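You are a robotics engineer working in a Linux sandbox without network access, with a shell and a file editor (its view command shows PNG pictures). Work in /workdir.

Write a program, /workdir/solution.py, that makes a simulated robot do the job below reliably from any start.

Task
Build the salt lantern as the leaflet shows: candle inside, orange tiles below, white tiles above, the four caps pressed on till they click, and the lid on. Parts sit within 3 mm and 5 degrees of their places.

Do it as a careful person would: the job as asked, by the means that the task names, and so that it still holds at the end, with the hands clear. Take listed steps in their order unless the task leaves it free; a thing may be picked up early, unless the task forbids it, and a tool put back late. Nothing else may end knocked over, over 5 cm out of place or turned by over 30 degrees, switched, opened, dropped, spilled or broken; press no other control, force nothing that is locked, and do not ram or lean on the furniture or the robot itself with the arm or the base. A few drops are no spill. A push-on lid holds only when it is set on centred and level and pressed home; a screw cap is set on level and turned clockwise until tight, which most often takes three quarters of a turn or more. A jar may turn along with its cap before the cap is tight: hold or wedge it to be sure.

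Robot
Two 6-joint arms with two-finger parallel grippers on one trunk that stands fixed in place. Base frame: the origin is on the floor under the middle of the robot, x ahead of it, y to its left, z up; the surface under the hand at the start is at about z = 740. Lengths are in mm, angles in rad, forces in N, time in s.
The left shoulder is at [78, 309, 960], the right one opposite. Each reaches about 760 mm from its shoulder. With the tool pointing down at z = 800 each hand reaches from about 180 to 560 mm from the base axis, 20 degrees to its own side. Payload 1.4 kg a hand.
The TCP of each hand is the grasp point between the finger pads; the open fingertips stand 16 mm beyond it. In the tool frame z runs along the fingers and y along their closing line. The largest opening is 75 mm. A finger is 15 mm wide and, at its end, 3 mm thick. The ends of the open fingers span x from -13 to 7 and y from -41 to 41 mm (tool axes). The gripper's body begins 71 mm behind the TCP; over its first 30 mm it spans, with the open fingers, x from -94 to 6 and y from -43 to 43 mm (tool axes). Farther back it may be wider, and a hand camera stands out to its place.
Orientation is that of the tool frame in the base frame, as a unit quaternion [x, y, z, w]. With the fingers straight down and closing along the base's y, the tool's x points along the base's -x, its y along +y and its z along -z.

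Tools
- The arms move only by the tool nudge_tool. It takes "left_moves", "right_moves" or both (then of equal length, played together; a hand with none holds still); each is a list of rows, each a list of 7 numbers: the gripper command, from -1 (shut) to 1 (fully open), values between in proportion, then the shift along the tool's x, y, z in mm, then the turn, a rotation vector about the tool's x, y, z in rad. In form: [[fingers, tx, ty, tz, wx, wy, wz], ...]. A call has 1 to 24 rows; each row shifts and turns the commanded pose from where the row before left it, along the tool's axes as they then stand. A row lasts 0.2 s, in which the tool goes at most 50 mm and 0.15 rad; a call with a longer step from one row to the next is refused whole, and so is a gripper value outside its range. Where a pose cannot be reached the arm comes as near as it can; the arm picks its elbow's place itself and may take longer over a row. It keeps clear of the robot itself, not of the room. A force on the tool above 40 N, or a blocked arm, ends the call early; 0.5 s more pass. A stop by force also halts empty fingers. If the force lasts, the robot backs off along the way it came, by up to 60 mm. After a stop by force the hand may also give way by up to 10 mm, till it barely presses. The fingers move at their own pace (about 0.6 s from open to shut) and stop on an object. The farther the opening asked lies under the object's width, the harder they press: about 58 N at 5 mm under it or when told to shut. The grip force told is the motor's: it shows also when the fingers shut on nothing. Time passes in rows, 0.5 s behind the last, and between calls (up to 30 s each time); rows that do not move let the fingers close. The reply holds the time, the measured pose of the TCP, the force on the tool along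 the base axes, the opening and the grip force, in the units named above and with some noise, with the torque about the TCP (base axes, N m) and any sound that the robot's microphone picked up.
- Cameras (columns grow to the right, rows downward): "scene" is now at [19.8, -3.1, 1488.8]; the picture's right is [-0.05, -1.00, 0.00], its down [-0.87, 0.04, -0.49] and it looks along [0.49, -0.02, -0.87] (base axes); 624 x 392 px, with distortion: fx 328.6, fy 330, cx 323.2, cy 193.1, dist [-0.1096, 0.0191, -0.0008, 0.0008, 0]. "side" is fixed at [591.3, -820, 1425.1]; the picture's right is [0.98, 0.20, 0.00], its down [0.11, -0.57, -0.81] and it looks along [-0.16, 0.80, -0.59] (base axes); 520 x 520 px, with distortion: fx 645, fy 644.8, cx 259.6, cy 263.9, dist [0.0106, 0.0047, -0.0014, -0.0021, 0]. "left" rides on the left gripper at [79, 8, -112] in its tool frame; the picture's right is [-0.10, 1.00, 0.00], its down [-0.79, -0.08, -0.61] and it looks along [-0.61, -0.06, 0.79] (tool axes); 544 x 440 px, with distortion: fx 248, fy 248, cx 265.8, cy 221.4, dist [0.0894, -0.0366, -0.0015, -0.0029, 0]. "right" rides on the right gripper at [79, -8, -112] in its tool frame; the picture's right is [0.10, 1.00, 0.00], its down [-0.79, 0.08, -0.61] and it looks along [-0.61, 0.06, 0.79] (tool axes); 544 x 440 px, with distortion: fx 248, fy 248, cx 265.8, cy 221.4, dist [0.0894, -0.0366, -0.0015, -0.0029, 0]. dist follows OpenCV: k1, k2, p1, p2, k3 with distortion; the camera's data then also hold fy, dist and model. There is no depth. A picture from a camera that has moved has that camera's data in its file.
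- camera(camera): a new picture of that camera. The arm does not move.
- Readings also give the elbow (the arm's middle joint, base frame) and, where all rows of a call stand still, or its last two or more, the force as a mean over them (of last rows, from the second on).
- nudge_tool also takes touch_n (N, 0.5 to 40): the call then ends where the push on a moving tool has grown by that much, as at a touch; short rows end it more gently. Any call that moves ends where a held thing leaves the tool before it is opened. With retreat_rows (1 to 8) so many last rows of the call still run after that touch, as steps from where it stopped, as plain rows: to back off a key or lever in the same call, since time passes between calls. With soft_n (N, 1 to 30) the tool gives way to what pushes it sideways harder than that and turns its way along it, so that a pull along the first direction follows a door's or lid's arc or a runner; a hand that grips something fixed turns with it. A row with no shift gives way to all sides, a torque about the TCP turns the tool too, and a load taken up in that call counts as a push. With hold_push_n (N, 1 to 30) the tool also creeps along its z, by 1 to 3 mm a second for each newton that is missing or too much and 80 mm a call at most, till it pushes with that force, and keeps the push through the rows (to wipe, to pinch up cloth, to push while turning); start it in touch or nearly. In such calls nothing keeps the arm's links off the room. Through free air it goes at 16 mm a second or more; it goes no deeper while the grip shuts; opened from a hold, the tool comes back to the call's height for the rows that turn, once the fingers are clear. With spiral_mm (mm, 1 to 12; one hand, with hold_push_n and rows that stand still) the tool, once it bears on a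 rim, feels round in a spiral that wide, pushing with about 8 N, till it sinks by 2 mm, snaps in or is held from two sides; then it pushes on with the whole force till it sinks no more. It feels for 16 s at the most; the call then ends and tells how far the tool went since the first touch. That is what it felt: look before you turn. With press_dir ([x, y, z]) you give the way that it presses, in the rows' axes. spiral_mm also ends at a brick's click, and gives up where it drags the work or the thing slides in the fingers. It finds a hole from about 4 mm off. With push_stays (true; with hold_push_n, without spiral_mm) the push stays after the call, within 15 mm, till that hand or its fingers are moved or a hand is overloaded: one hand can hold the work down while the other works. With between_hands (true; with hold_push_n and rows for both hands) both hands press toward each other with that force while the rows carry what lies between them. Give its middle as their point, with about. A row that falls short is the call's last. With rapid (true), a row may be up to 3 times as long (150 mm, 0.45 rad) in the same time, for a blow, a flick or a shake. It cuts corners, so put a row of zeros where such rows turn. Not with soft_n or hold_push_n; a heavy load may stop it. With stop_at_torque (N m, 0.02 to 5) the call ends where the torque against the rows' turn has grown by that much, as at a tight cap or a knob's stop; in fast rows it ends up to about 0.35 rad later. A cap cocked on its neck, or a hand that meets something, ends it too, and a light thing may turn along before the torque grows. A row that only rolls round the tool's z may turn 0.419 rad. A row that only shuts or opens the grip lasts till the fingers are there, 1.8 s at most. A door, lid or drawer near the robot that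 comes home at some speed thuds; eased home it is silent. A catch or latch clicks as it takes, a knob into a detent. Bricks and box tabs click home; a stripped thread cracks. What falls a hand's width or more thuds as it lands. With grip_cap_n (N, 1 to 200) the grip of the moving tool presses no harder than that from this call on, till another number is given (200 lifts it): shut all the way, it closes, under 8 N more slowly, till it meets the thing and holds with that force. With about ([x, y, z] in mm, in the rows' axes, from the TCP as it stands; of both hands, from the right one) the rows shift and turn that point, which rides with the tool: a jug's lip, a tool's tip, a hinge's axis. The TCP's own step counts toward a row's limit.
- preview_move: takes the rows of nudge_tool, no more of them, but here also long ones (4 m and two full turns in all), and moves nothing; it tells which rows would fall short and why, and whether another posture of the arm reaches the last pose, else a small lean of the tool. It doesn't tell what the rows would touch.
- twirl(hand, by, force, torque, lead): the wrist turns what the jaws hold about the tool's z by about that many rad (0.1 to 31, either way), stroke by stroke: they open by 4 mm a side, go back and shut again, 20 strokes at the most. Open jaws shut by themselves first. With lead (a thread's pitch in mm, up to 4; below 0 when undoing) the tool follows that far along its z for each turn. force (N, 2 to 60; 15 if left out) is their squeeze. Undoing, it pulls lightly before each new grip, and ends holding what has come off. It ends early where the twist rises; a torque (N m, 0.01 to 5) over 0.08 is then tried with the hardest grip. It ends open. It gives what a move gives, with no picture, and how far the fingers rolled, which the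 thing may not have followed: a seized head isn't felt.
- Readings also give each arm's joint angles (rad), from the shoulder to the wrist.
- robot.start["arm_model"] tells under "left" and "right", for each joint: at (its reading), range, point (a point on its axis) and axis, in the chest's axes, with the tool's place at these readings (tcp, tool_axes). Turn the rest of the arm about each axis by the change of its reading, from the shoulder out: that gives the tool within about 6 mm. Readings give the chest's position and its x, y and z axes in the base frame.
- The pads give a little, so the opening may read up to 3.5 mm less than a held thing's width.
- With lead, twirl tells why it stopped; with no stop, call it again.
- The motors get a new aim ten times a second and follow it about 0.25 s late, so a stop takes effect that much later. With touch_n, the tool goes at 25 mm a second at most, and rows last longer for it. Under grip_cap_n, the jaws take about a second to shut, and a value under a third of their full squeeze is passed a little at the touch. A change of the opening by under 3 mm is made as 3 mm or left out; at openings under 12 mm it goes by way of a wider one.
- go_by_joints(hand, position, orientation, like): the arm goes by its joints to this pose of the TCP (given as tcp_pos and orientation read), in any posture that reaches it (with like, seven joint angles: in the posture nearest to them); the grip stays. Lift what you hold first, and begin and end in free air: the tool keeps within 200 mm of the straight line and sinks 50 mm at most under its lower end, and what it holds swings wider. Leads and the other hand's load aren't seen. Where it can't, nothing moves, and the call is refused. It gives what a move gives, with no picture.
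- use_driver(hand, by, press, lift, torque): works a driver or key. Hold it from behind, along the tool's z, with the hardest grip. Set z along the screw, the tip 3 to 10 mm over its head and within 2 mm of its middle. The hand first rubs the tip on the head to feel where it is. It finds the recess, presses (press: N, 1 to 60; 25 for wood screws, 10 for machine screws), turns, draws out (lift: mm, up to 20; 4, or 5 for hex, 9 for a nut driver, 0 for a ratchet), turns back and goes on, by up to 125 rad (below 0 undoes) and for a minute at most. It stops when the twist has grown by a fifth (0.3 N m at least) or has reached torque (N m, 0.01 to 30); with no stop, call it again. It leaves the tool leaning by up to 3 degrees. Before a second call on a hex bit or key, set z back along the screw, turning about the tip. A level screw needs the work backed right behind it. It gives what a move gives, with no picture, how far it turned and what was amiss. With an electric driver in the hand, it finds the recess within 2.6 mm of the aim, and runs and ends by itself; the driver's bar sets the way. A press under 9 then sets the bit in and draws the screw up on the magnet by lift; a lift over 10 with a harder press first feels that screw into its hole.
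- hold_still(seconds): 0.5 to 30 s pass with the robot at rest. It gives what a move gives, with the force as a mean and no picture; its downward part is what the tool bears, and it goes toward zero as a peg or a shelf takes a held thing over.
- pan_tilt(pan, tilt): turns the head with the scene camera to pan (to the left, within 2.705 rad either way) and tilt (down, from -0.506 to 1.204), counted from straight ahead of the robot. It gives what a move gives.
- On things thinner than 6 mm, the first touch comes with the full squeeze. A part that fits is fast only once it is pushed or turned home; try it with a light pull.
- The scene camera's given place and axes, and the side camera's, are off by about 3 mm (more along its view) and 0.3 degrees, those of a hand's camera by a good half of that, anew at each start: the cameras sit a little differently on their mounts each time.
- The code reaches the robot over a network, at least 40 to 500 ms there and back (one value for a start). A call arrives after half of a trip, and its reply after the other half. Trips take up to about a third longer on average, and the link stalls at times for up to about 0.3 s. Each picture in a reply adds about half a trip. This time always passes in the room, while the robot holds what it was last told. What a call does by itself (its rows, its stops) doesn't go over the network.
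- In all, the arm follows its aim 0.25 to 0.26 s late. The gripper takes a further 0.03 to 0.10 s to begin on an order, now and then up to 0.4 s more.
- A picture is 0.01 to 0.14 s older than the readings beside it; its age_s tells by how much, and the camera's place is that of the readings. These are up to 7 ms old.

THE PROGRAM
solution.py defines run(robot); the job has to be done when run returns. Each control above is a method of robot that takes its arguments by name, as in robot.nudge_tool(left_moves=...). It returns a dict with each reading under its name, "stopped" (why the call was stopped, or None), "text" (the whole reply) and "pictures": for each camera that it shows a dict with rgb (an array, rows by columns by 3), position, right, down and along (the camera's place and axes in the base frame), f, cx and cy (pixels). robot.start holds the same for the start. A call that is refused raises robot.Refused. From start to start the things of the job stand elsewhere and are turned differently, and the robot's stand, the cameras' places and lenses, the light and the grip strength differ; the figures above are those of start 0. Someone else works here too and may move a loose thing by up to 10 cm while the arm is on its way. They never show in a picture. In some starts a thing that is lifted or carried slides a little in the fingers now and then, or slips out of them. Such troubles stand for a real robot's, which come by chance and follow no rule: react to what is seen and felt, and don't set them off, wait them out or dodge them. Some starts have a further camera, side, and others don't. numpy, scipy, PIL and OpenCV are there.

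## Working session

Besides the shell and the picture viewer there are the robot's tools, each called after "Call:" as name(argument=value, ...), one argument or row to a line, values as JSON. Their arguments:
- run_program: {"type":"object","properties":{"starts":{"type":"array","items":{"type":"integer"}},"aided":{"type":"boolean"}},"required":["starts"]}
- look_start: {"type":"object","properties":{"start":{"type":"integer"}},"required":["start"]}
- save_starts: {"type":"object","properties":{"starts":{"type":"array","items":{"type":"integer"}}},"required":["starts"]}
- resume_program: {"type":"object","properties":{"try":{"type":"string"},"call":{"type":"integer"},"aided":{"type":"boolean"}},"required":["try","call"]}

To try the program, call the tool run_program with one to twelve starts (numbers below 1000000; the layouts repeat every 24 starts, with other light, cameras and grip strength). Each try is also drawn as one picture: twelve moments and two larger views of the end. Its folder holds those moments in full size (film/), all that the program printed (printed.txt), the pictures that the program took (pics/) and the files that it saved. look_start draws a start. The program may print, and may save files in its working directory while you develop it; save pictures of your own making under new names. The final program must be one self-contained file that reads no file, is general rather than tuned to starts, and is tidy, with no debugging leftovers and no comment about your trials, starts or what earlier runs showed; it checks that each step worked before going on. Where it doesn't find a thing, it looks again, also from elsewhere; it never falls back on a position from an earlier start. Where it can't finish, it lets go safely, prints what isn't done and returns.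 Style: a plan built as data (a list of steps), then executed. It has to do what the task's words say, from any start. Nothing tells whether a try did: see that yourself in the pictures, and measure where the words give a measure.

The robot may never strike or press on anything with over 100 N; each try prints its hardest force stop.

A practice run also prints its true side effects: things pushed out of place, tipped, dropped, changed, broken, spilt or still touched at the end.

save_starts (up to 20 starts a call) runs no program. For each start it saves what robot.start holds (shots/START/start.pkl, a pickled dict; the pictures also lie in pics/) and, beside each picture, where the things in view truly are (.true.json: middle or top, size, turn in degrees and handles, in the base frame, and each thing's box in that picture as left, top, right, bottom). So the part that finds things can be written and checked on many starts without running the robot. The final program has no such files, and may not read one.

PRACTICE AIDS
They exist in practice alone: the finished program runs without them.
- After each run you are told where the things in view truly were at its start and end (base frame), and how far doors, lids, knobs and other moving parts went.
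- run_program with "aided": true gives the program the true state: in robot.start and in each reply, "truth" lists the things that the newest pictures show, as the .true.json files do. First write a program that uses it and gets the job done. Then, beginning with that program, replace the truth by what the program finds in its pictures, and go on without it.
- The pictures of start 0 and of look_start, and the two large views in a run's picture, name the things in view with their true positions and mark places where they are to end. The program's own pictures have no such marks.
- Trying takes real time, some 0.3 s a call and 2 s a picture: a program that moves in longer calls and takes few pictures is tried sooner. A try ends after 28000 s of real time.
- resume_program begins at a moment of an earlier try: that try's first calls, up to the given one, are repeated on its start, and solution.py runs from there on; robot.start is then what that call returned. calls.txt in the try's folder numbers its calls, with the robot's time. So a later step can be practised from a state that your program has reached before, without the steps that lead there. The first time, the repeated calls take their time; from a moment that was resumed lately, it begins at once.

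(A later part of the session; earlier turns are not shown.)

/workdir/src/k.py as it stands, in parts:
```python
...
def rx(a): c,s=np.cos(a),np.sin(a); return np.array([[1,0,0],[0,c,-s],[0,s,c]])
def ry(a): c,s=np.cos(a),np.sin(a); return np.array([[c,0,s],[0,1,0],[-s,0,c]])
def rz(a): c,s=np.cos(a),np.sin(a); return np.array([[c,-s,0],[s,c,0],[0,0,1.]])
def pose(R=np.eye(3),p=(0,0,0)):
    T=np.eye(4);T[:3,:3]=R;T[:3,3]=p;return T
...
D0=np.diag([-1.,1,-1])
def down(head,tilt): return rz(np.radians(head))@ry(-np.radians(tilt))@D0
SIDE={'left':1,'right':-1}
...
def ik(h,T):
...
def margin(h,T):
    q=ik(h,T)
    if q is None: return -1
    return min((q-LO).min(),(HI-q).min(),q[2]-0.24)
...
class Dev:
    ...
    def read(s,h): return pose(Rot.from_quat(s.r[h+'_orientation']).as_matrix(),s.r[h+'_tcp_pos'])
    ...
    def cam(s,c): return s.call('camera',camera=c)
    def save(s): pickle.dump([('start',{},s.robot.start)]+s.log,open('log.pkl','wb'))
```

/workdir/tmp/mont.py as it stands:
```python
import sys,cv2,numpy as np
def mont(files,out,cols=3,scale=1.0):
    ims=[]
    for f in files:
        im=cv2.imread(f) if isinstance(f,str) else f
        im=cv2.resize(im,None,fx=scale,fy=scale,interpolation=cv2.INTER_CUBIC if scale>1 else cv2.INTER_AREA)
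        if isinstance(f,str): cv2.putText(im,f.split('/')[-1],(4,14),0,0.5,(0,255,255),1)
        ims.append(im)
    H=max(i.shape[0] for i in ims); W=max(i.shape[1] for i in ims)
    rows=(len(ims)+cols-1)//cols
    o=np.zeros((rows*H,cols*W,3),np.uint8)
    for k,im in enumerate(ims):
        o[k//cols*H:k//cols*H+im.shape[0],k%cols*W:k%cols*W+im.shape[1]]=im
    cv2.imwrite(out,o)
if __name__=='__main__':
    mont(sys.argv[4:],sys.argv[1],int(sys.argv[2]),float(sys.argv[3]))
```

View /workdir/tmp/a.png

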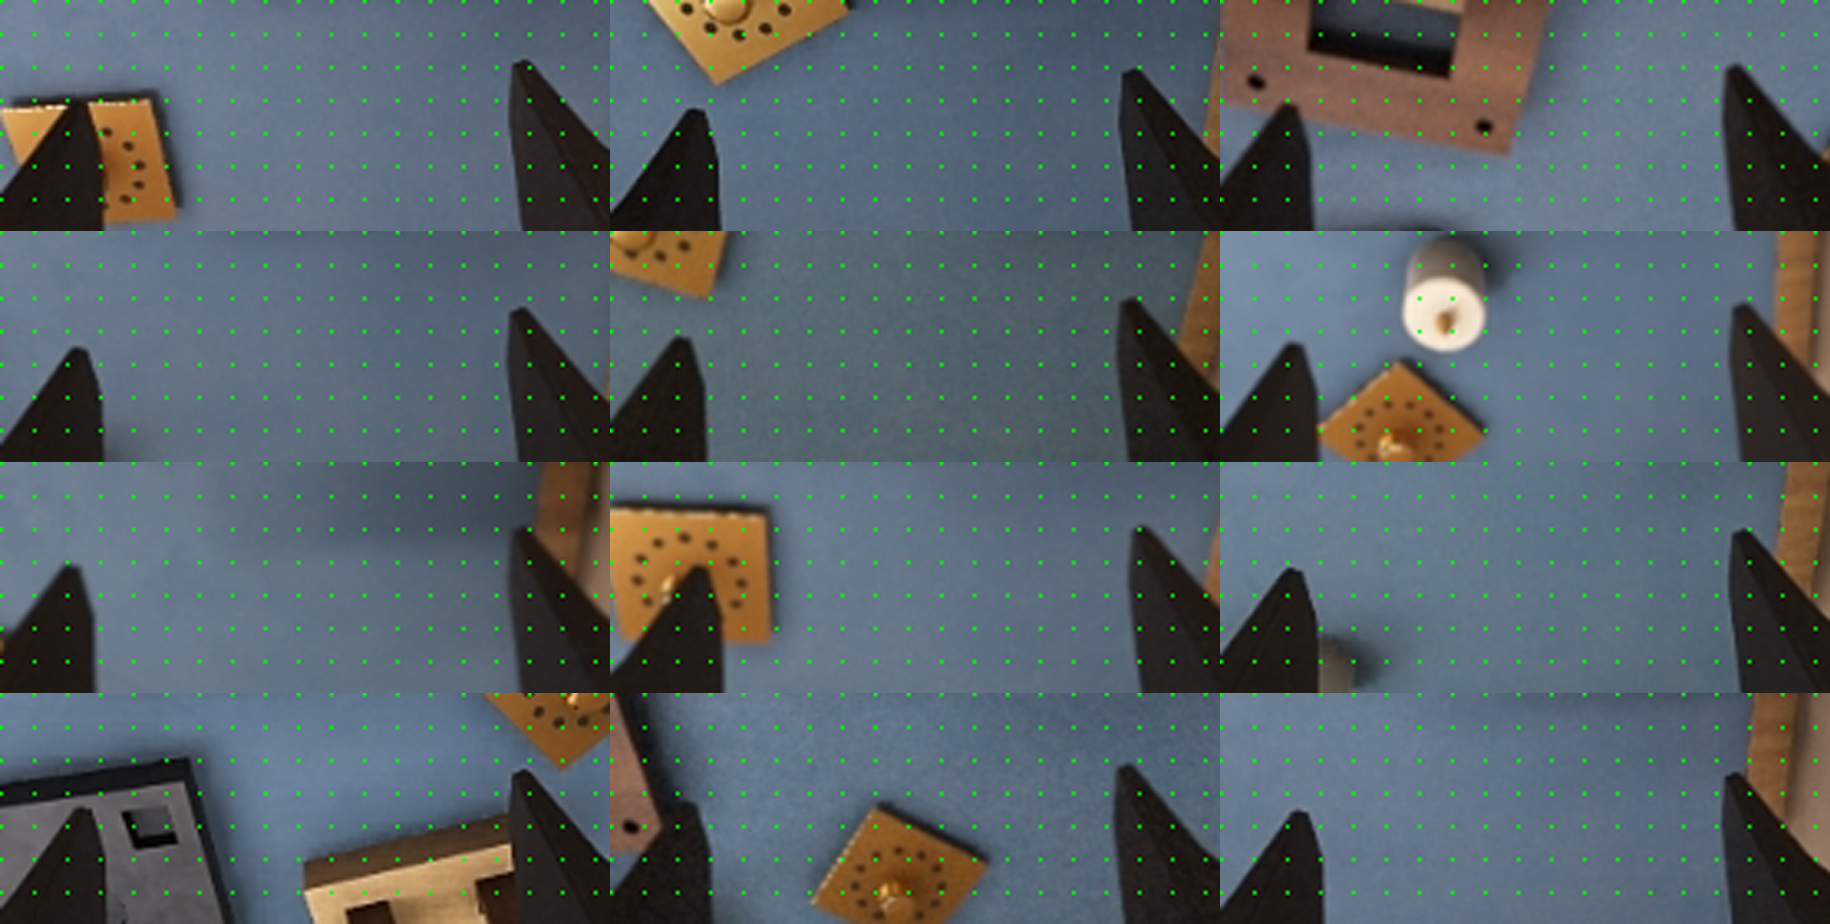

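```bash
cd /workdir; cat >> src/k.py <<'E'
def fk(h,q):
    s=SIDE[h];be=q[1]+q[2]+q[3]-np.pi;A=rz(-s*q[0])
    W=np.array([20,0,0])+ry(q[1])@[0,0,264]+ry(q[1]+q[2]-np.pi/2)@[245,0,60]+ry(be)@[0,0,-74]
    R=A@ry(be)@rx(s*(q[4]-np.pi/2))@rz(s*q[5])@D0
    return pose(R,A@W+[60,300*s,960]+R@[44,0,166.3])
E
cat > tmp/exp3.py <<'E'
OFF={'left':np.radians([-0.6,1.0,-1.3,1.4,-0.9,0.2]),'right':np.radians([-0.75,-0.4,0.7,-0.7,-2,-3.45])}
def run(robot):
    np.set_printoptions(precision=2,suppress=True,linewidth=200)
    d=Dev(robot)
    def go(h,he,ti,p,g=None,at=(0,0,0),**kw):
        T=pose(down(he,ti),p)@pose(p=-np.array(at,float));return d.go(h,fk(h,ik(h,T)-OFF[h]),g,**kw)
    def rep(h): print('      dq',np.degrees(ik(h,d.read(h))-ik(h,d.cmd[h])),d.r[h+'_ft_torque'],d.r[h+'_gripper_force'])
    go('left',0,10,[330,300,900]);go('right',0,5,[300,-400,900])
    for g in(1,.5,0,-.5,-1):
        for h in SIDE: d.go(h,d.cmd[h],g,still=4);d.cam(h)
    # stiffness
    h='left'
    go(h,0,30,[400,10,900]);go(h,0,30,[385,10,800])
    for z in(765,760,756,752,748,744,740,735,730,740,750,760,800):
        go(h,0,30,[385,10,z],still=4);rep(h)
        if z in(765,744,730):d.cam(h)
    go(h,0,30,[378,0,765])
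    for x in(384,390,395,400,405,410,415,400,380): go(h,0,30,[x,0,765],still=4);rep(h)
    d.cam(h)
    go(h,0,30,[380,0,930],1)
    # lid
    go(h,0,25,[424,318,930]);go(h,0,25,[424,318,800]);go(h,0,25,[424,318,761],at=(-2,0,6));d.cam(h);d.go(h,d.cmd[h],-1,still=4);d.cam(h)
    go(h,0,25,[424,318,930]);d.cam(h)
    go(h,-20,60,[430,-40,1000]);
    go('right',90,60,[430,-130,930],1);d.cam('right');d.cam('left');d.cam('side');d.cam('scene')
    go('right',90,75,[430,-110,930],1);d.cam('right')
    go(h,-20,25,[400,-20,1000]);d.cam('right');d.cam('side')
    go('right',0,20,[330,-300,930],1)
    go(h,0,25,[424,318,930]);go(h,0,25,[424,318,762],at=(-2,0,6));d.go(h,d.cmd[h],1,still=4);go(h,0,25,[424,318,930]);go(h,0,10,[330,400,950])
    # cap
    h='right'
    go(h,0,30,[323,-248,800],0);d.cam(h);go(h,0,30,[323,-248,749],at=(-2,0,10));d.cam(h);d.go(h,d.cmd[h],-1,still=4);d.cam(h);rep(h)
    go(h,0,30,[330,-248,930]);d.cam(h)
    go(h,30,70,[400,-50,1020]);go('left',-90,60,[400,100,960]);go('left',-90,70,[400,0,945]);d.cam('left');d.cam('side');d.cam('right')
    go(h,0,30,[370,-60,1020]);d.cam('left');d.cam('side')
    go('left',0,10,[330,400,950]);go(h,0,30,[330,-248,930]);go(h,0,30,[323,-248,750],at=(-2,0,10));d.go(h,d.cmd[h],1,still=4);go(h,0,30,[330,-248,930])
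    d.save()
E
cat src/k.py tmp/exp3.py > solution.py; python3 - <<'E'
import sys;sys.path.insert(0,'src')
from k import *
T=pose(down(-30,25),[450,100,900]);print(np.abs(fk('left',ik('left',T))-T).max(),np.abs(fk('right',ik('right',T))-T).max())
for a in [('left',-20,60,[430,-40,1000]),('right',90,60,[430,-130,930]),('right',90,75,[430,-110,930]),('left',-20,25,[400,-20,1000]),('right',30,70,[400,-50,1020]),('left',-90,60,[400,100,960]),('left',-90,70,[400,0,945]),('right',0,30,[370,-60,1020])]:
    print(a,margin(a[0],pose(down(a[1],a[2]),a[3])))
E
```

```text
Traceback (most recent call last):
  File "<stdin>", line 3, in <module>
  File "/workdir/src/k.py", line 63, in fk
    s=SIDE[h];be=q[1]+q[2]+q[3]-np.pi;A=rz(-s*q[0])
                 ~^^^
TypeError: 'NoneType' object is not subscriptable
```

Call:
run_program(
  starts=[0],
)

```text
start 0: the program ran to its end; ended at 141 s after 99 calls; force stops 0; side effects: none; picture: runs/006_start0/film.png
truly, at the start (base frame, mm): battery candle middle [574.0, 345.0, 771.0], turned 95.0 degrees; grooved post middle [497.0, 186.0, 822.0], turned 5.0 degrees; grooved post middle [503.0, 116.0, 822.0], turned 5.0 degrees; grooved post middle [573.0, 121.0, 822.0], turned -175.0 degrees; grooved post middle [567.0, 191.0, 822.0], turned -175.0 degrees; orange salt tile middle [432.0, -232.0, 777.0], turned 5.0 degrees; orange salt tile middle [555.0, -261.0, 777.0], turned 5.0 degrees; orange salt tile middle [439.0, -311.0, 777.0], turned 5.0 degrees; orange salt tile middle [563.0, -341.0, 777.0], turned 5.0 degrees; white salt tile middle [552.0, -221.0, 777.0], turned 5.0 degrees; white salt tile middle [436.0, -271.0, 777.0], turned 5.0 degrees; white salt tile middle [559.0, -301.0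, 777.0], turned 5.0 degrees; white salt tile middle [443.0, -351.0, 777.0], turned 5.0 degrees; walnut top frame middle [368.0, 134.0, 759.0], turned -89.0 degrees; brass lantern lid middle [424.0, 318.0, 755.0], turned -180.0 degrees; brass cap middle [241.0, -141.0, 748.0], turned -149.0 degrees
truly, at the end (base frame, mm): battery candle middle [574.0, 345.0, 771.0], turned 95.0 degrees; grooved post middle [497.0, 186.0, 822.0], turned 5.0 degrees; grooved post middle [503.0, 116.0, 822.0], turned 5.0 degrees; grooved post middle [573.0, 121.0, 822.0], turned -175.0 degrees; grooved post middle [567.0, 191.0, 822.0], turned -175.0 degrees; orange salt tile middle [432.0, -232.0, 777.0], turned 5.0 degrees; orange salt tile middle [555.0, -261.0, 777.0], turned 5.0 degrees; orange salt tile middle [439.0, -311.0, 777.0], turned 5.0 degrees; orange salt tile middle [563.0, -341.0, 777.0], turned 5.0 degrees; white salt tile middle [552.0, -221.0, 777.0], turned 5.0 degrees; white salt tile middle [436.0, -271.0, 777.0], turned 5.0 degrees; white salt tile middle [559.0, -301.0, 777.0], turned 5.0 degrees; white salt tile middle [443.0, -351.0, 777.0], turned 5.0 degrees; walnut top frame middle [368.0, 134.0, 759.0], turned -89.0 degrees; brass lantern lid middle [420.0, 319.0, 755.0], turned -179.0 degrees; brass cap middle [241.0, -141.0, 748.0], turned -149.0 degrees
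18.7 80.3
left go [ 426.7  -40.2 1003.6] m1.08 err [-4.6  5.3 -8.3] [ 1.07  1.43 -0.3 ] [-1.3, 2.4, -1.0] 18.7 84.1
right go [ 427.3 -129.2  926.4] m0.54 err [-0.2 -0.9  1.7] [-0.13  0.03 -0.39] [0.0, -0.5, -0.6] 74.9 87.9
right go [ 428.3 -107.8  925.5] m0.28 err [0.1 1.  2.2] [-0.02 -0.47  0.21] [0.6, 0.2, -0.1] 74.9 90.2
left go [ 399.2  -22.2 1002.5] m0.40 err [-2.3  3.  -2.4] [ 0.45  0.01 -0.22] [-1.0, 0.6, -2.2] 18.7 92.4
right go [ 330.5 -299.6  931.3] m0.74 err [0.4 1.6 0.9] [ 0.26 -0.38  0.42] [-0.5, 0.5, -0.4] 74.9 96.6
left go [423.7 316.9 930.5] m0.88 err [-3.7  3.  -0.3] [0.44 0.4  0.47] [-0.3, -0.4, -0.3] 18.7 100.0
left go [419.1 317.  769. ] m0.80 err [-2.4  2.3  0.3] [0.44 0.4  0.47] [-0.5, -0.4, -0.6] 18.7 102.2
left go [419.1 317.  769. ] m0.80 err [-2.2  1.2  0.7] [0.18 0.4  0.06] [-1.1, 0.4, 0.7] 74.9 104.2
left go [423.7 316.9 930.5] m0.88 err [-0.9  1.3 -2. ] [0.15 0.29 0.17] [0.3, 0.0, -0.3] 74.9 106.5
left go [330.1 399.8 949.1] m0.51 err [-0.8 -0.7 -1.5] [-0.04 -0.05  0.17] [-1.1, -0.5, -1.2] 74.9 108.5
right go [ 324.8 -247.3  800.6] m0.40 err [-0.8  1.5  1.4] [ 0.2  -0.09  0.04] [0.7, -1.4, -1.2] 37.8 110.5
right go [ 318.2 -247.3  756.6] m0.33 err [1.2 1.7 3. ] [ 0.42 -0.19  0.1 ] [0.8, 0.1, 0.4] 37.8 112.1
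right go [ 318.2 -247.3  756.6] m0.33 err [0.7 1.5 2.6] [ 0.19 -0.29  0.04] [-0.7, -0.6, 0.1] 16.9 114.1
      dq [ 0.24 -0.74 -0.02  0.47 -0.    0.23] [-0.03, 0.01, 0.0] 57.4
right go [ 331.  -247.4  931.6] m0.77 err [-1.6  2.2 -1.6] [-0.21  0.39  0.29] [0.1, -0.7, -1.0] 16.9 116.5
right go [ 399.5  -47.3 1020.5] m0.77 err [-1.2 -2.6 -3.9] [-0.36  0.76 -0.14] [-0.1, -0.8, -0.6] 16.9 119.3
left go [398.   98.5 959.1] m0.55 err [-0.2  2.9 -0.4] [ 0.21 -0.08  0.5 ] [-0.6, 0.3, -0.3] 74.9 123.1
left go [397.1  -1.7 946.1] m0.53 err [1.5 1.  4.6] [-0.25 -0.57  0.09] [-0.5, -0.7, -0.4] 74.9 124.9
right go [ 370.5  -57.9 1021.5] m0.45 err [-1.6 -0.8  1.7] [-0.03 -0.22  0.42] [-0.9, -1.0, -0.9] 16.9 127.8
left go [330.1 399.8 949.1] m0.51 err [-0.  -1.2 -0.4] [-0.55 -0.61 -0.58] [-0.7, -1.0, -1.1] 74.9 132.2
right go [ 331.  -247.4  931.6] m0.77 err [-1.  -0.4  0.4] [-0.24  0.16 -0.07] [-0.4, 0.1, 0.7] 16.9 134.9
right go [ 318.2 -247.3  757.6] m0.33 err [-2.2  0.2  1.7] [-0.08 -0.18  0.2 ] [-0.7, -0.1, 3.0] 16.9 137.1
right go [ 318.2 -247.3  757.6] m0.33 err [-2.7  1.   1.3] [-0.08 -0.18  0.2 ] [-0.1, -0.4, 0.0] 74.9 139.1
right go [ 331.  -247.4  931.6] m0.77 err [-3.1  2.9 -1.7] [-0.18  0.27  0.18] [0.0, -0.4, -0.5] 74.9 141.3
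```

```bash
cd /workdir; sed -n 13,75p runs/006_start0/printed.txt; P=runs/006_start0/pics; ls $P/*.png | tr '\n' ' ' | sed "s#$P/##g"; python3 tmp/mont.py tmp/a.png 4 0.9 $(ls $P/*.png | tail -n 19 | grep -v scene)
```

```text
left go [398.7   8.6 902.5] m0.86 err [-1.4 -0.3  1.7] [-0.44  0.04  0.16] [-1.0, -0.4, -0.2] 0.0 26.9
left go [383.6   8.8 803.1] m1.15 err [ 0.4 -1.1  2.1] [-0.27  0.15  0.09] [-0.3, -0.4, 1.0] 0.0 28.7
left go [383.7   8.7 768.5] m1.15 err [-0.8 -1.4  2.9] [-0.38  0.15  0.05] [-0.1, -0.3, -0.4] 0.0 30.5
      dq [ 0.07 -0.44 -0.09  0.46 -0.29  0.28] [0.01, 0.04, -0.04] 44.7
left go [383.7   8.7 763.6] m1.15 err [-0.3 -1.6  2.9] [-0.27  0.15  0.09] [0.4, -0.3, 0.5] 0.0 32.3
      dq [ 0.08 -0.32 -0.32  0.66 -0.2   0.28] [0.01, 0.01, 0.02] 44.5
left go [383.7   8.7 759.6] m1.15 err [ 0.1 -1.8  3.7] [-0.3   0.04  0.2 ] [0.2, -0.3, -0.4] 0.0 33.9
      dq [ 0.09 -0.4  -0.37  0.73 -0.1   0.38] [0.01, 0.01, -0.01] 44.6
left go [383.7   8.7 755.7] m1.15 err [ 0.4 -2.   5.5] [-0.3   0.04  0.2 ] [-1.3, 0.2, 4.2] 0.0 35.5
      dq [ 0.08 -0.63 -0.51  1.09 -0.11  0.37] [-0.02, 0.05, 0.01] 44.6
left go [383.8   8.6 751.7] m1.15 err [ 0.8 -1.4  9.3] [-0.3   0.04  0.2 ] [-2.5, 0.6, 4.4] 0.0 37.1
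      dq [-0.03 -1.21 -0.57  1.69 -0.15  0.27] [0.01, 0.01, 0.01] 44.4
left go [383.8   8.6 747.8] m1.15 err [ 1.1 -0.9 13. ] [-0.09 -0.07 -0.1 ] [-3.2, 1.8, 7.2] 0.0 38.8
      dq [-0.04 -1.81 -0.56  2.2  -0.07 -0.14] [0.0, 0.04, 0.03] 44.7
left go [383.8   8.6 743.8] m1.15 err [ 1.1 -0.9 16.8] [-0.09 -0.07 -0.1 ] [-3.6, 2.0, 8.9] 0.0 40.6
      dq [-0.04 -2.4  -0.61  2.84 -0.07 -0.14] [0.01, 0.05, 0.05] 44.7
left go [383.8   8.6 738.9] m1.15 err [ 1.2 -0.9 21.4] [-0.01 -0.07  0.04] [-6.0, 3.1, 12.7] 0.0 42.2
      dq [-0.02 -3.07 -0.79  3.8   0.05  0.  ] [0.01, 0.1, 0.03] 44.9
left go [383.8   8.6 733.9] m1.15 err [ 0.8 -1.2 26. ] [ 0.27 -0.33 -0.12] [-6.2, 3.3, 14.8] 0.0 43.8
      dq [ 0.2  -3.78 -0.78  4.49  0.42 -0.1 ] [-0.02, 0.1, 0.03] 45.0
left go [383.8   8.6 743.8] m1.15 err [ 0.8 -0.8 16.6] [ 0.27 -0.44 -0.12] [-3.8, 0.7, 9.5] 0.0 45.6
      dq [ 0.19 -2.36 -0.52  2.72  0.49 -0.14] [0.07, 0.09, 0.0] 44.5
left go [383.7   8.6 753.7] m1.15 err [ 1.  -0.8  7.3] [ 0.27 -0.44 -0.12] [-2.6, -0.7, 5.7] 0.0 47.2
      dq [ 0.18 -0.91 -0.39  1.14  0.48 -0.15] [0.06, -0.01, 0.02] 44.3
left go [383.7   8.7 763.6] m1.15 err [ 0.2  0.1 -1.7] [ 0.41 -0.22 -0.2 ] [0.3, -0.7, -0.5] 0.0 48.8
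      dq [ 0.13  0.34 -0.07 -0.21  0.38 -0.25] [0.06, -0.04, 0.0] 44.6
left go [383.6   8.8 803.1] m1.15 err [-0.2  2.4 -3.2] [ 0.49  0.04 -0.06] [0.4, -0.2, -0.3] 0.0 50.6
      dq [-0.09  0.29  0.36 -0.37  0.23 -0.28] [0.01, 0.0, 0.01] 44.1
left go [376.7  -1.3 768.5] m1.14 err [1.9 1.  3.6] [-0.2   0.03 -0.02] [0.4, 0.1, -0.4] 0.0 52.0
left go [382.7  -1.4 768.6] m1.14 err [-0.6  0.5  1.7] [-0.21  0.04 -0.02] [0.4, 0.5, 0.1] 0.0 53.7
      dq [-0.06 -0.45  0.34 -0.02 -0.18 -0.  ] [0.02, 0.01, 0.02] 44.8
left go [388.7  -1.5 768.6] m1.15 err [ 1.3 -0.3  3. ] [-0.43 -0.32  0.28] [-0.5, -0.1, -0.4] 0.0 55.3
      dq [-0.1  -0.47  0.15 -0.14  0.02  0.2 ] [-0.02, -0.02, 0.0] 44.9
left go [393.7  -1.5 768.6] m1.15 err [1.  0.3 2.7] [-0.33 -0.43  0.31] [0.1, 1.0, 0.2] 0.0 57.0
      dq [-0.07 -0.52  0.38 -0.32  0.17  0.2 ] [0.0, 0.0, 0.01] 44.6
left go [398.7  -1.6 768.7] m1.15 err [-3.2  0.7  2.6] [ 0.15  0.4  -0.16] [-2.9, 1.0, 2.5] 0.0 58.6
      dq [ 0.17 -0.64  0.27  0.79 -0.17  0.09] [0.03, -0.05, -0.03] 44.2
left go [403.7  -1.6 768.7] m1.16 err [-7.9  1.   2.8] [ 0.48  1.23 -0.54] [-3.8, 0.9, 3.0] 0.0 60.2
      dq [ 0.42 -0.87  0.35  1.77 -0.55  0.11] [-0.01, -0.04, 0.01] 44.7
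left go [408.7  -1.7 768.7] m1.16 err [-12.5   1.4   3.1] [ 0.49  2.29 -1.01] [-3.5, 1.5, 2.8] 0.0 61.9
      dq [ 0.49 -1.19  0.54  2.61 -1.39  0.01] [-0.01, -0.01, 0.02] 44.4
left go [413.7  -1.8 768.8] m1.16 err [-17.2   1.6   3. ] [ 1.13  2.98 -1.19] [-6.0, 1.8, 5.0] 0.0 63.5
      dq [ 0.89 -1.23  0.38  3.84 -1.33  0.23] [-0.01, -0.06, 0.07] 45.1
left go [398.7  -1.6 768.7] m1.15 err [-4.   0.1  2. ] [ 0.13  1.34 -0.52] [-1.1, -0.7, 1.2] 0.0 65.1
      dq [ 0.   -0.32 -0.45  1.74 -1.01 -0.15] [0.01, 0.01, 0.0] 44.8
left go [378.7  -1.3 768.5] m1.14 err [-0.2  3.4 -1.9] [ 0.41  0.87 -0.08] [0.1, -0.6, -0.6] 0.0 66.7
      dq [-0.46  0.24 -0.19  0.69 -0.54 -0.4 ] [0.01, 0.06, -0.06] 44.5
left go [378.7  -1.4 932.2] m0.74 err [ 0.9  3.2 -2.8] [ 0.    0.25 -0.32] [0.5, 0.2, 1.2] 74.9 69.1
left go [423.7 316.9 930.5] m0.88 err [1.8 0.9 1. ] [ 0.26 -0.29  0.19] [-0.3, -0.2, -0.7] 74.9 72.3
left go [423.4 316.9 801.9] m0.86 err [2.2 1.7 2.5] [ 0.26 -0.29  0.19] [0.0, 0.2, 0.8] 74.9 74.3
left go [419.1 317.  768. ] m0.80 err [0.8 1.8 1.4] [ 0.24 -0.07  0.31] [-0.2, 0.1, -0.7] 74.9 75.8
left go [419.1 317.  768. ] m0.80 err [0.9 1.7 1.1] [ 0.04 -0.29  0.14] [0.4, -0.2, 1.7] 18.7 78.0
left go [423.7 316.9 930.5] m0.88 err [-2.4  1.  -4.6] [-0.07  0.88  0.13] [-1.0, -0.2, -1.1] 18.7 80.3
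left go [ 426.7  -40.2 1003.6] m1.08 err [-4.6  5.3 -8.3] [ 1.07  1.43 -0.3 ] [-1.3, 2.4, -1.0] 18.7 84.1
right go [ 427.3 -129.2  926.4] m0.54 err [-0.2 -0.9  1.7] [-0.13  0.03 -0.39] [0.0, -0.5, -0.6] 74.9 87.9
right go [ 428.3 -107.8  925.5] m0.28 err [0.1 1.  2.2] [-0.02 -0.47  0.21] [0.6, 0.2, -0.1] 74.9 90.2
left go [ 399.2  -22.2 1002.5] m0.40 err [-2.3  3.  -2.4] [ 0.45  0.01 -0.22] [-1.0, 0.6, -2.2] 18.7 92.4
right go [ 330.5 -299.6  931.3] m0.74 err [0.4 1.6 0.9] [ 0.26 -0.38  0.42] [-0.5, 0.5, -0.4] 74.9 96.6
left go [423.7 316.9 930.5] m0.88 err [-3.7  3.  -0.3] [0.44 0.4  0.47] [-0.3, -0.4, -0.3] 18.7 100.0
left go [419.1 317.  769. ] m0.80 err [-2.4  2.3  0.3] [0.44 0.4  0.47] [-0.5, -0.4, -0.6] 18.7 102.2
left go [419.1 317.  769. ] m0.80 err [-2.2  1.2  0.7] [0.18 0.4  0.06] [-1.1, 0.4, 0.7] 74.9 104.2
left go [423.7 316.9 930.5] m0.88 err [-0.9  1.3 -2. ] [0.15 0.29 0.17] [0.3, 0.0, -0.3] 74.9 106.5
left go [330.1 399.8 949.1] m0.51 err [-0.8 -0.7 -1.5] [-0.04 -0.05  0.17] [-1.1, -0.5, -1.2] 74.9 108.5
000_left.png 000_right.png 000_scene.png 000_side.png 005_left.png 007_right.png 009_left.png 012_right.png 014_left.png 016_right.png 019_left.png 021_right.png 023_left.png 026_right.png 031_left.png 038_left.png 043_left.png 062_left.png 069_left.png 071_left.png 074_left.png 078_right.png 079_left.png 080_side.png 081_scene.png 083_right.png 085_right.png 086_side.png 097_right.png 099_right.png 101_right.png 104_right.png 109_left.png 110_side.png 111_right.png 113_left.png 114_side.png 
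```

View /workdir/tmp/a.png

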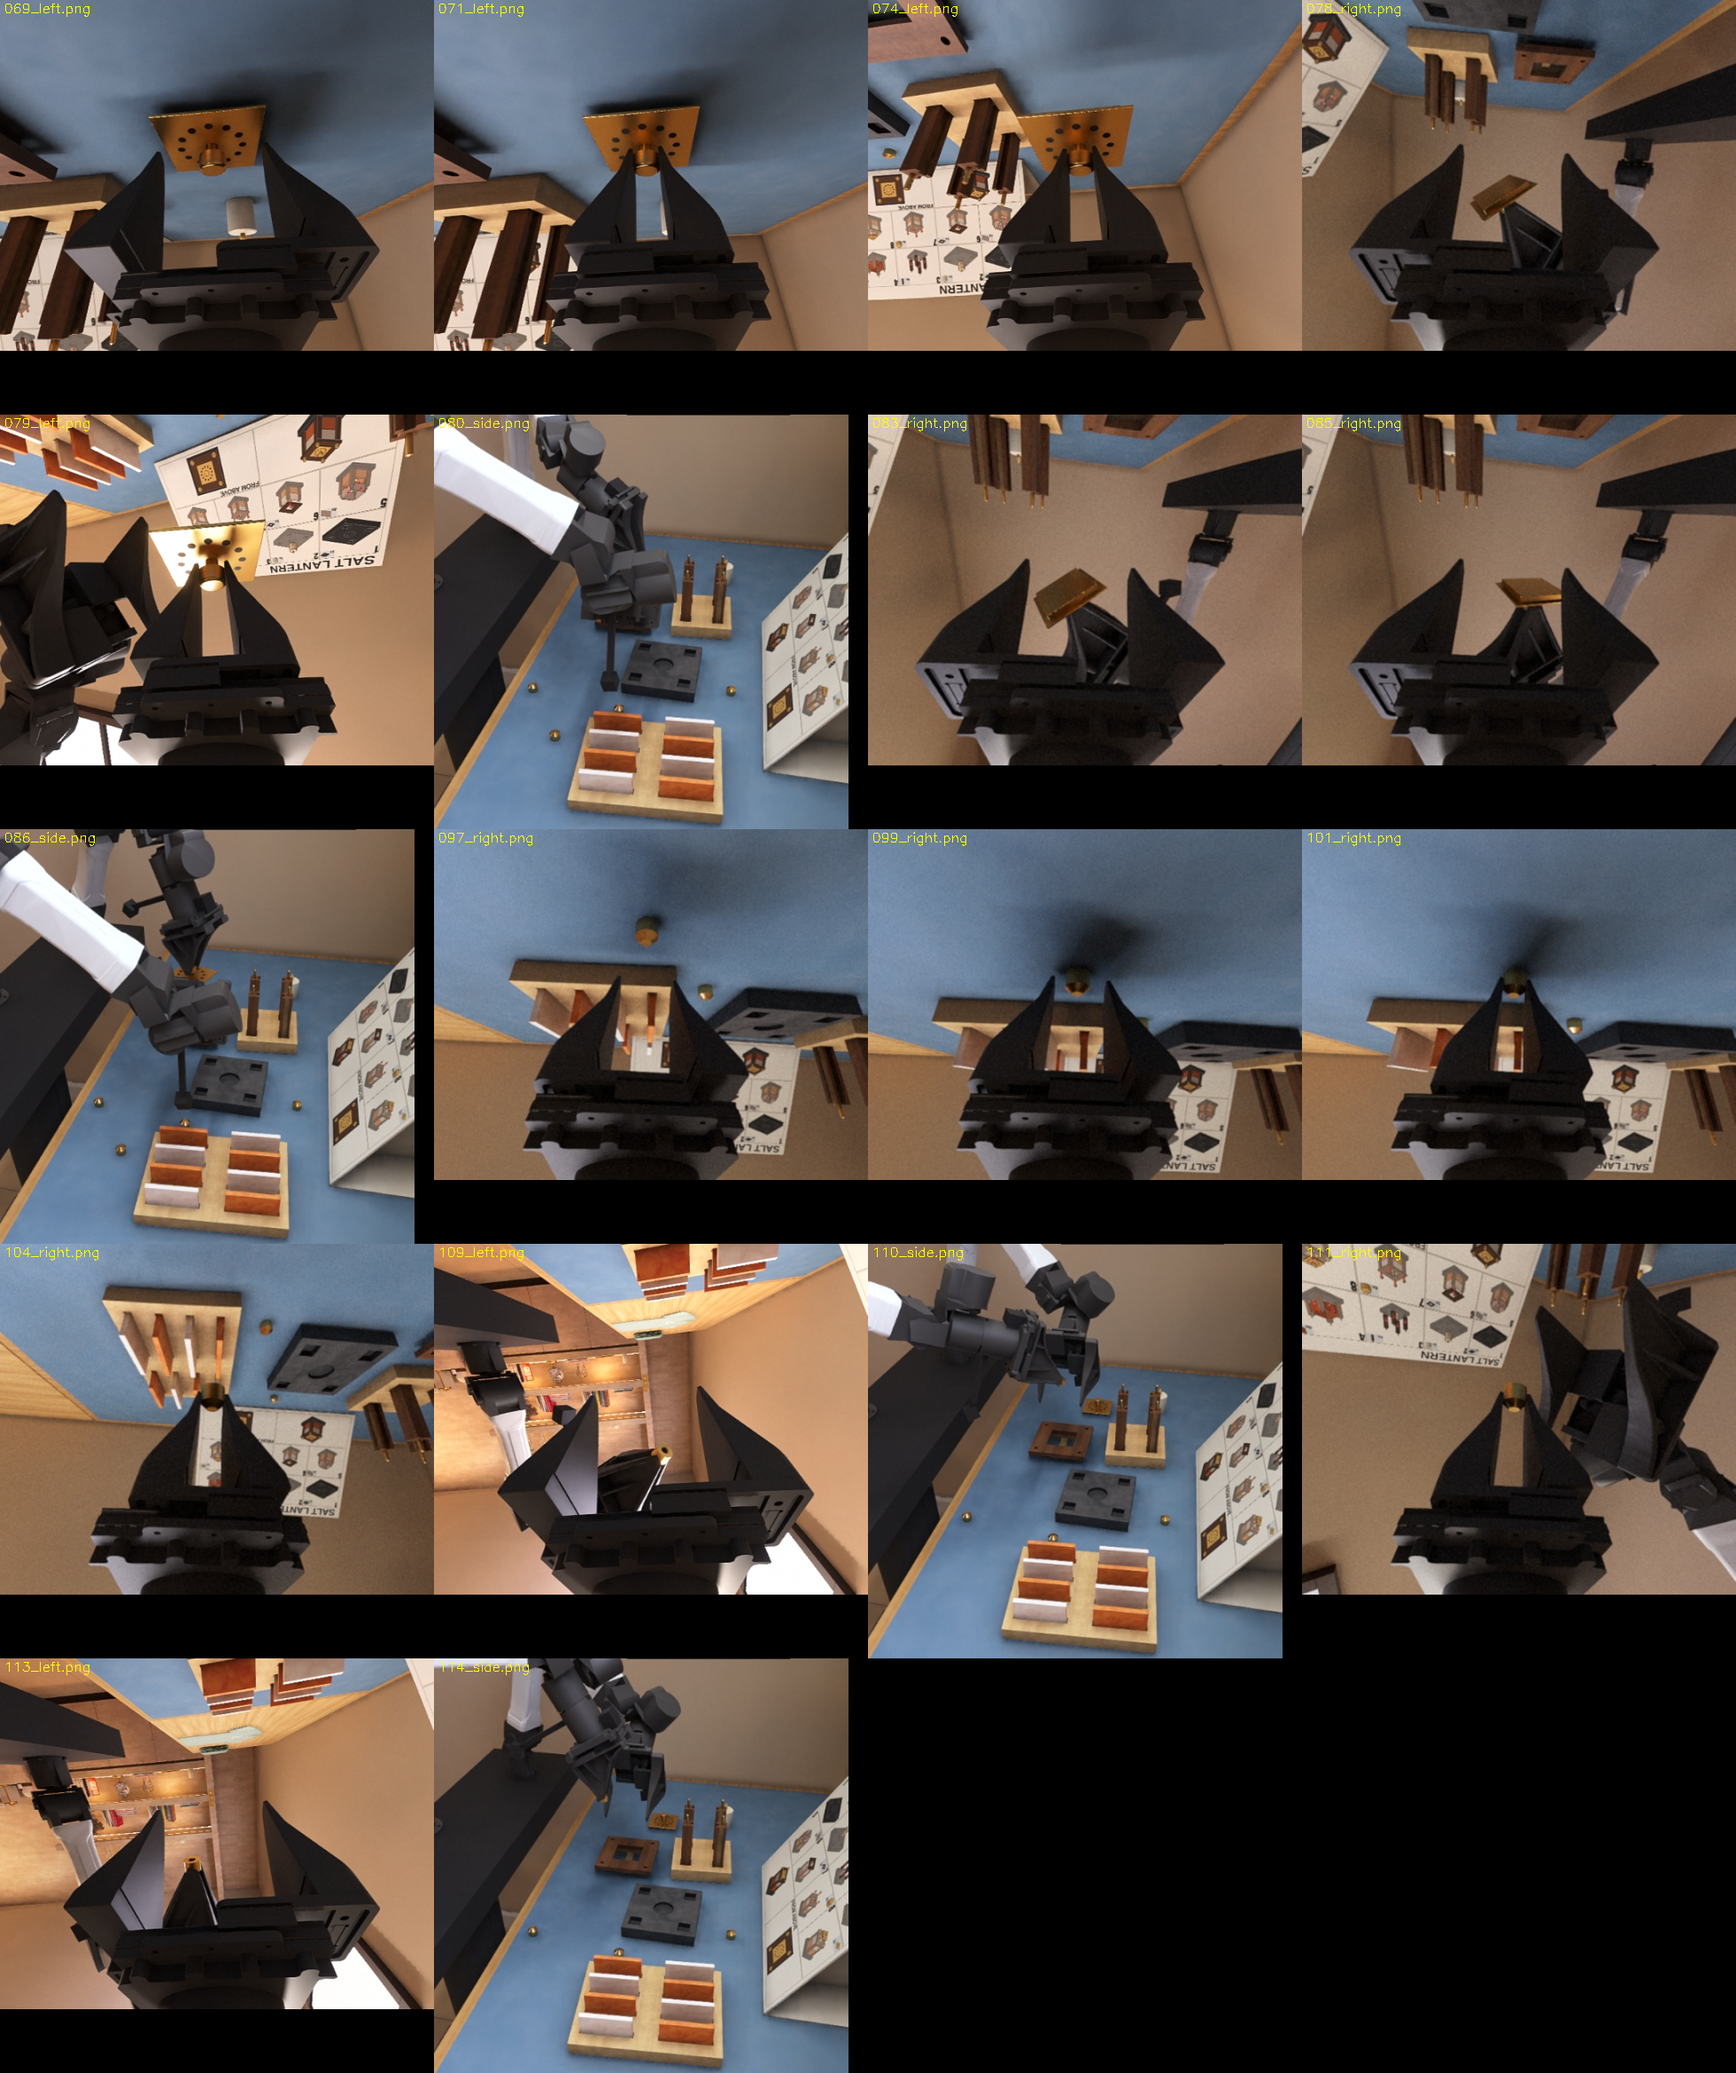

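```bash
cd /workdir; python3 - <<'E'
import cv2,numpy as np,sys
sys.path.insert(0,'tmp');from mont import mont
P='runs/006_start0/pics/'
def g(f,x0,y0,w,sc,gam=0.6):
    im=cv2.imread(P+f)[y0:y0+w,x0:x0+w]; return cv2.resize((255*(im/255.)**gam).astype(np.uint8),(600,600),interpolation=cv2.INTER_CUBIC)
mont([g('083_right.png',200,180,110,1),g('085_right.png',230,180,110,1),g('109_left.png',255,235,60,1),g('113_left.png',210,225,60,1),g('111_right.png',230,160,70,1),g('071_left.png',180,110,160,1),g('086_side.png',140,0,240,1,.45),g('080_side.png',130,90,280,1,.45),g('111_right.png',270,20,274,1,.45)],'tmp/a.png',3,1)
E
```

```text
(no output)
```

View /workdir/tmp/a.png

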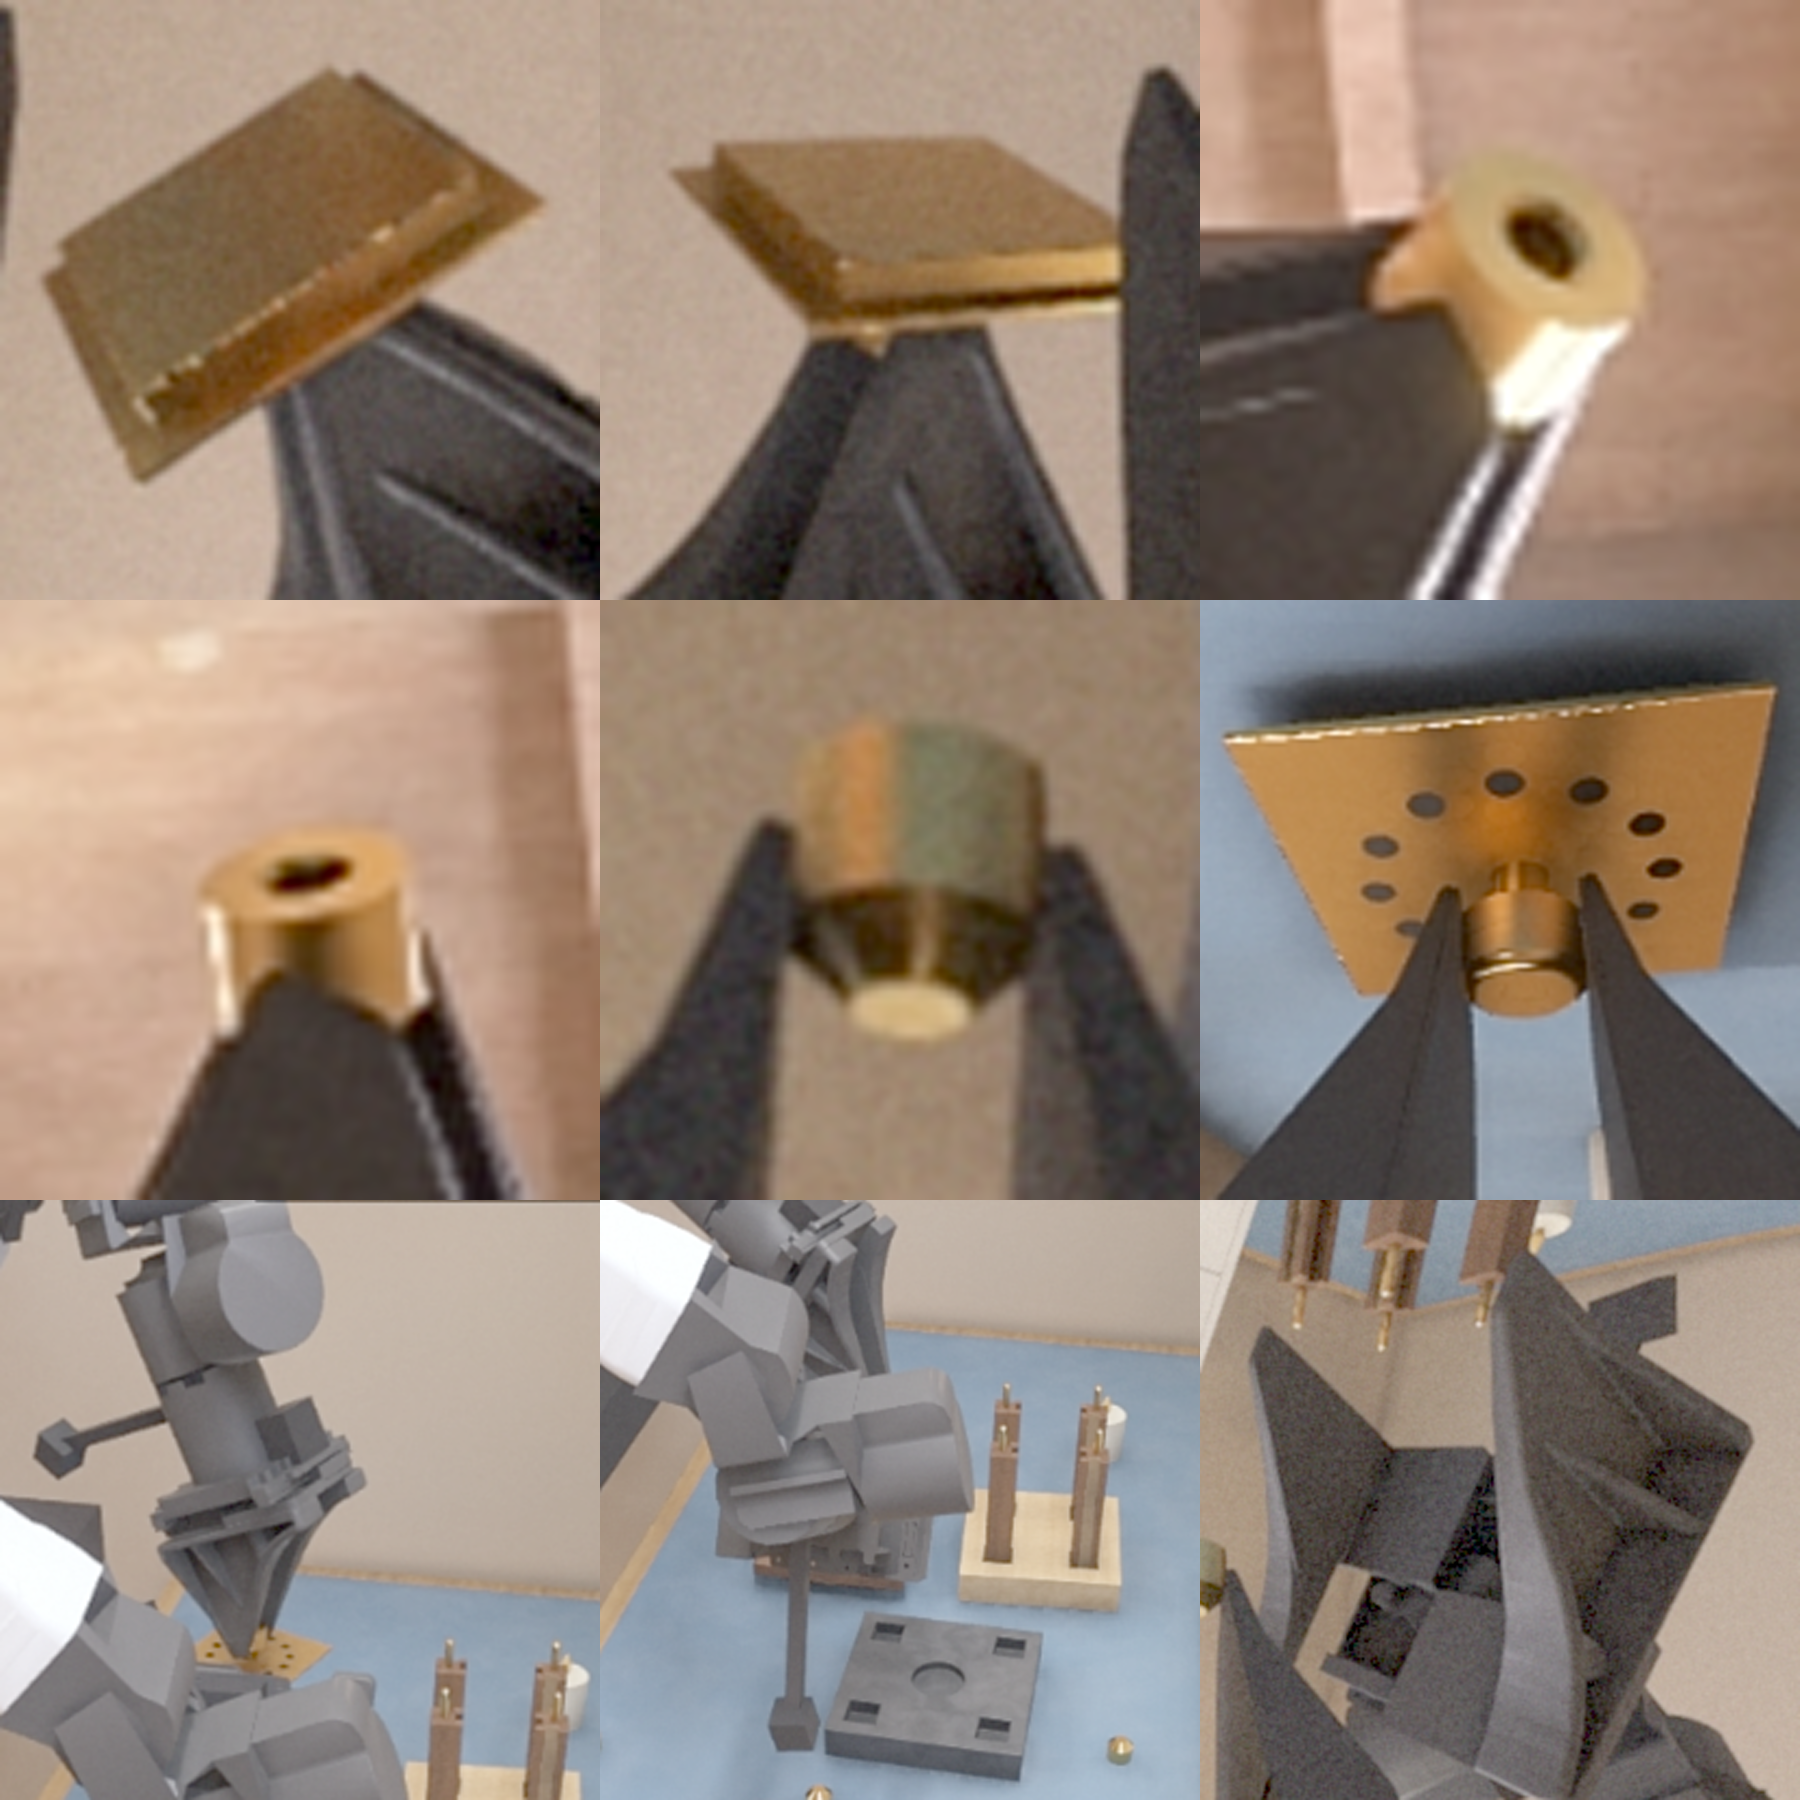

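```bash
cd /workdir; python3 - <<'E'
import cv2,numpy as np,sys
sys.path.insert(0,'tmp');from mont import mont
P='runs/006_start0/pics/'
def g(f):
    im=cv2.imread(P+f)[160:440,60:490]; im=cv2.resize((255*(im/255.)**.5).astype(np.uint8),None,fx=2.3,fy=2.3,interpolation=cv2.INTER_CUBIC)
    for x in range(60,490,20):
        for y in range(160,440,20):
            cv2.circle(im,(int((x-60+.5)*2.3),int((y-160+.5)*2.3)),1,(0,255,0) if x%100 and y%100 else (0,0,255),-1)
    return im
mont([g(f) for f in('005_left.png','014_left.png','023_left.png','007_right.png','016_right.png','026_right.png')],'tmp/a.png',2,1)
E
head -12 runs/006_start0/printed.txt
```

```text
left go [329.7 299.9 899. ] m0.72 err [ 0.9 -0.1  1.2] [-0.18 -0.26  0.12] [0.3, 0.8, -0.1] 74.9 2.2
right go [ 299.9 -399.9  901.6] m0.60 err [0.3 1.  2.3] [-0.03 -0.25  0.26] [-0.2, -0.6, -0.3] 74.9 4.2
left go [329.7 299.9 899. ] m0.72 err [ 0.1 -0.2  0.7] [-0.18 -0.15  0.12] [-0.3, -0.4, -0.4] 74.9 5.9
right go [ 299.9 -399.9  901.6] m0.60 err [0.2 1.  2.3] [-0.03 -0.25  0.26] [-0.5, 0.3, 1.0] 74.9 7.7
left go [329.7 299.9 899. ] m0.72 err [ 0.1 -0.1  0.7] [-0.18 -0.15  0.12] [0.7, 0.0, -0.2] 56.2 9.7
right go [ 299.9 -399.9  901.6] m0.60 err [0.1 0.8 0.9] [ 0.09 -0.02  0.15] [-0.2, 0.2, 0.3] 56.2 11.8
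left go [329.7 299.9 899. ] m0.72 err [ 0.1 -0.   0.7] [-0.19 -0.15  0.23] [0.0, 0.5, 0.1] 38.2 13.8
right go [ 299.9 -399.9  901.6] m0.60 err [0.  0.7 0.9] [ 0.09 -0.02  0.15] [-0.7, -0.6, 0.5] 38.2 15.7
left go [329.7 299.9 899. ] m0.72 err [ 0.1 -0.   0.7] [-0.19 -0.15  0.23] [-0.4, -0.2, -1.0] 19.1 17.7
right go [ 299.9 -399.9  901.6] m0.60 err [-0.1  0.6  0.9] [ 0.09 -0.02  0.15] [-0.5, -0.1, 0.0] 19.1 19.7
left go [329.7 299.9 899. ] m0.72 err [ 0.1 -0.   0.7] [-0.19 -0.15  0.23] [-0.5, -0.7, 0.0] 0.0 21.7
right go [ 299.9 -399.9  901.6] m0.60 err [0.  0.8 0.9] [ 0.1  -0.02  0.03] [-0.1, 0.7, 0.3] 0.0 23.7
```

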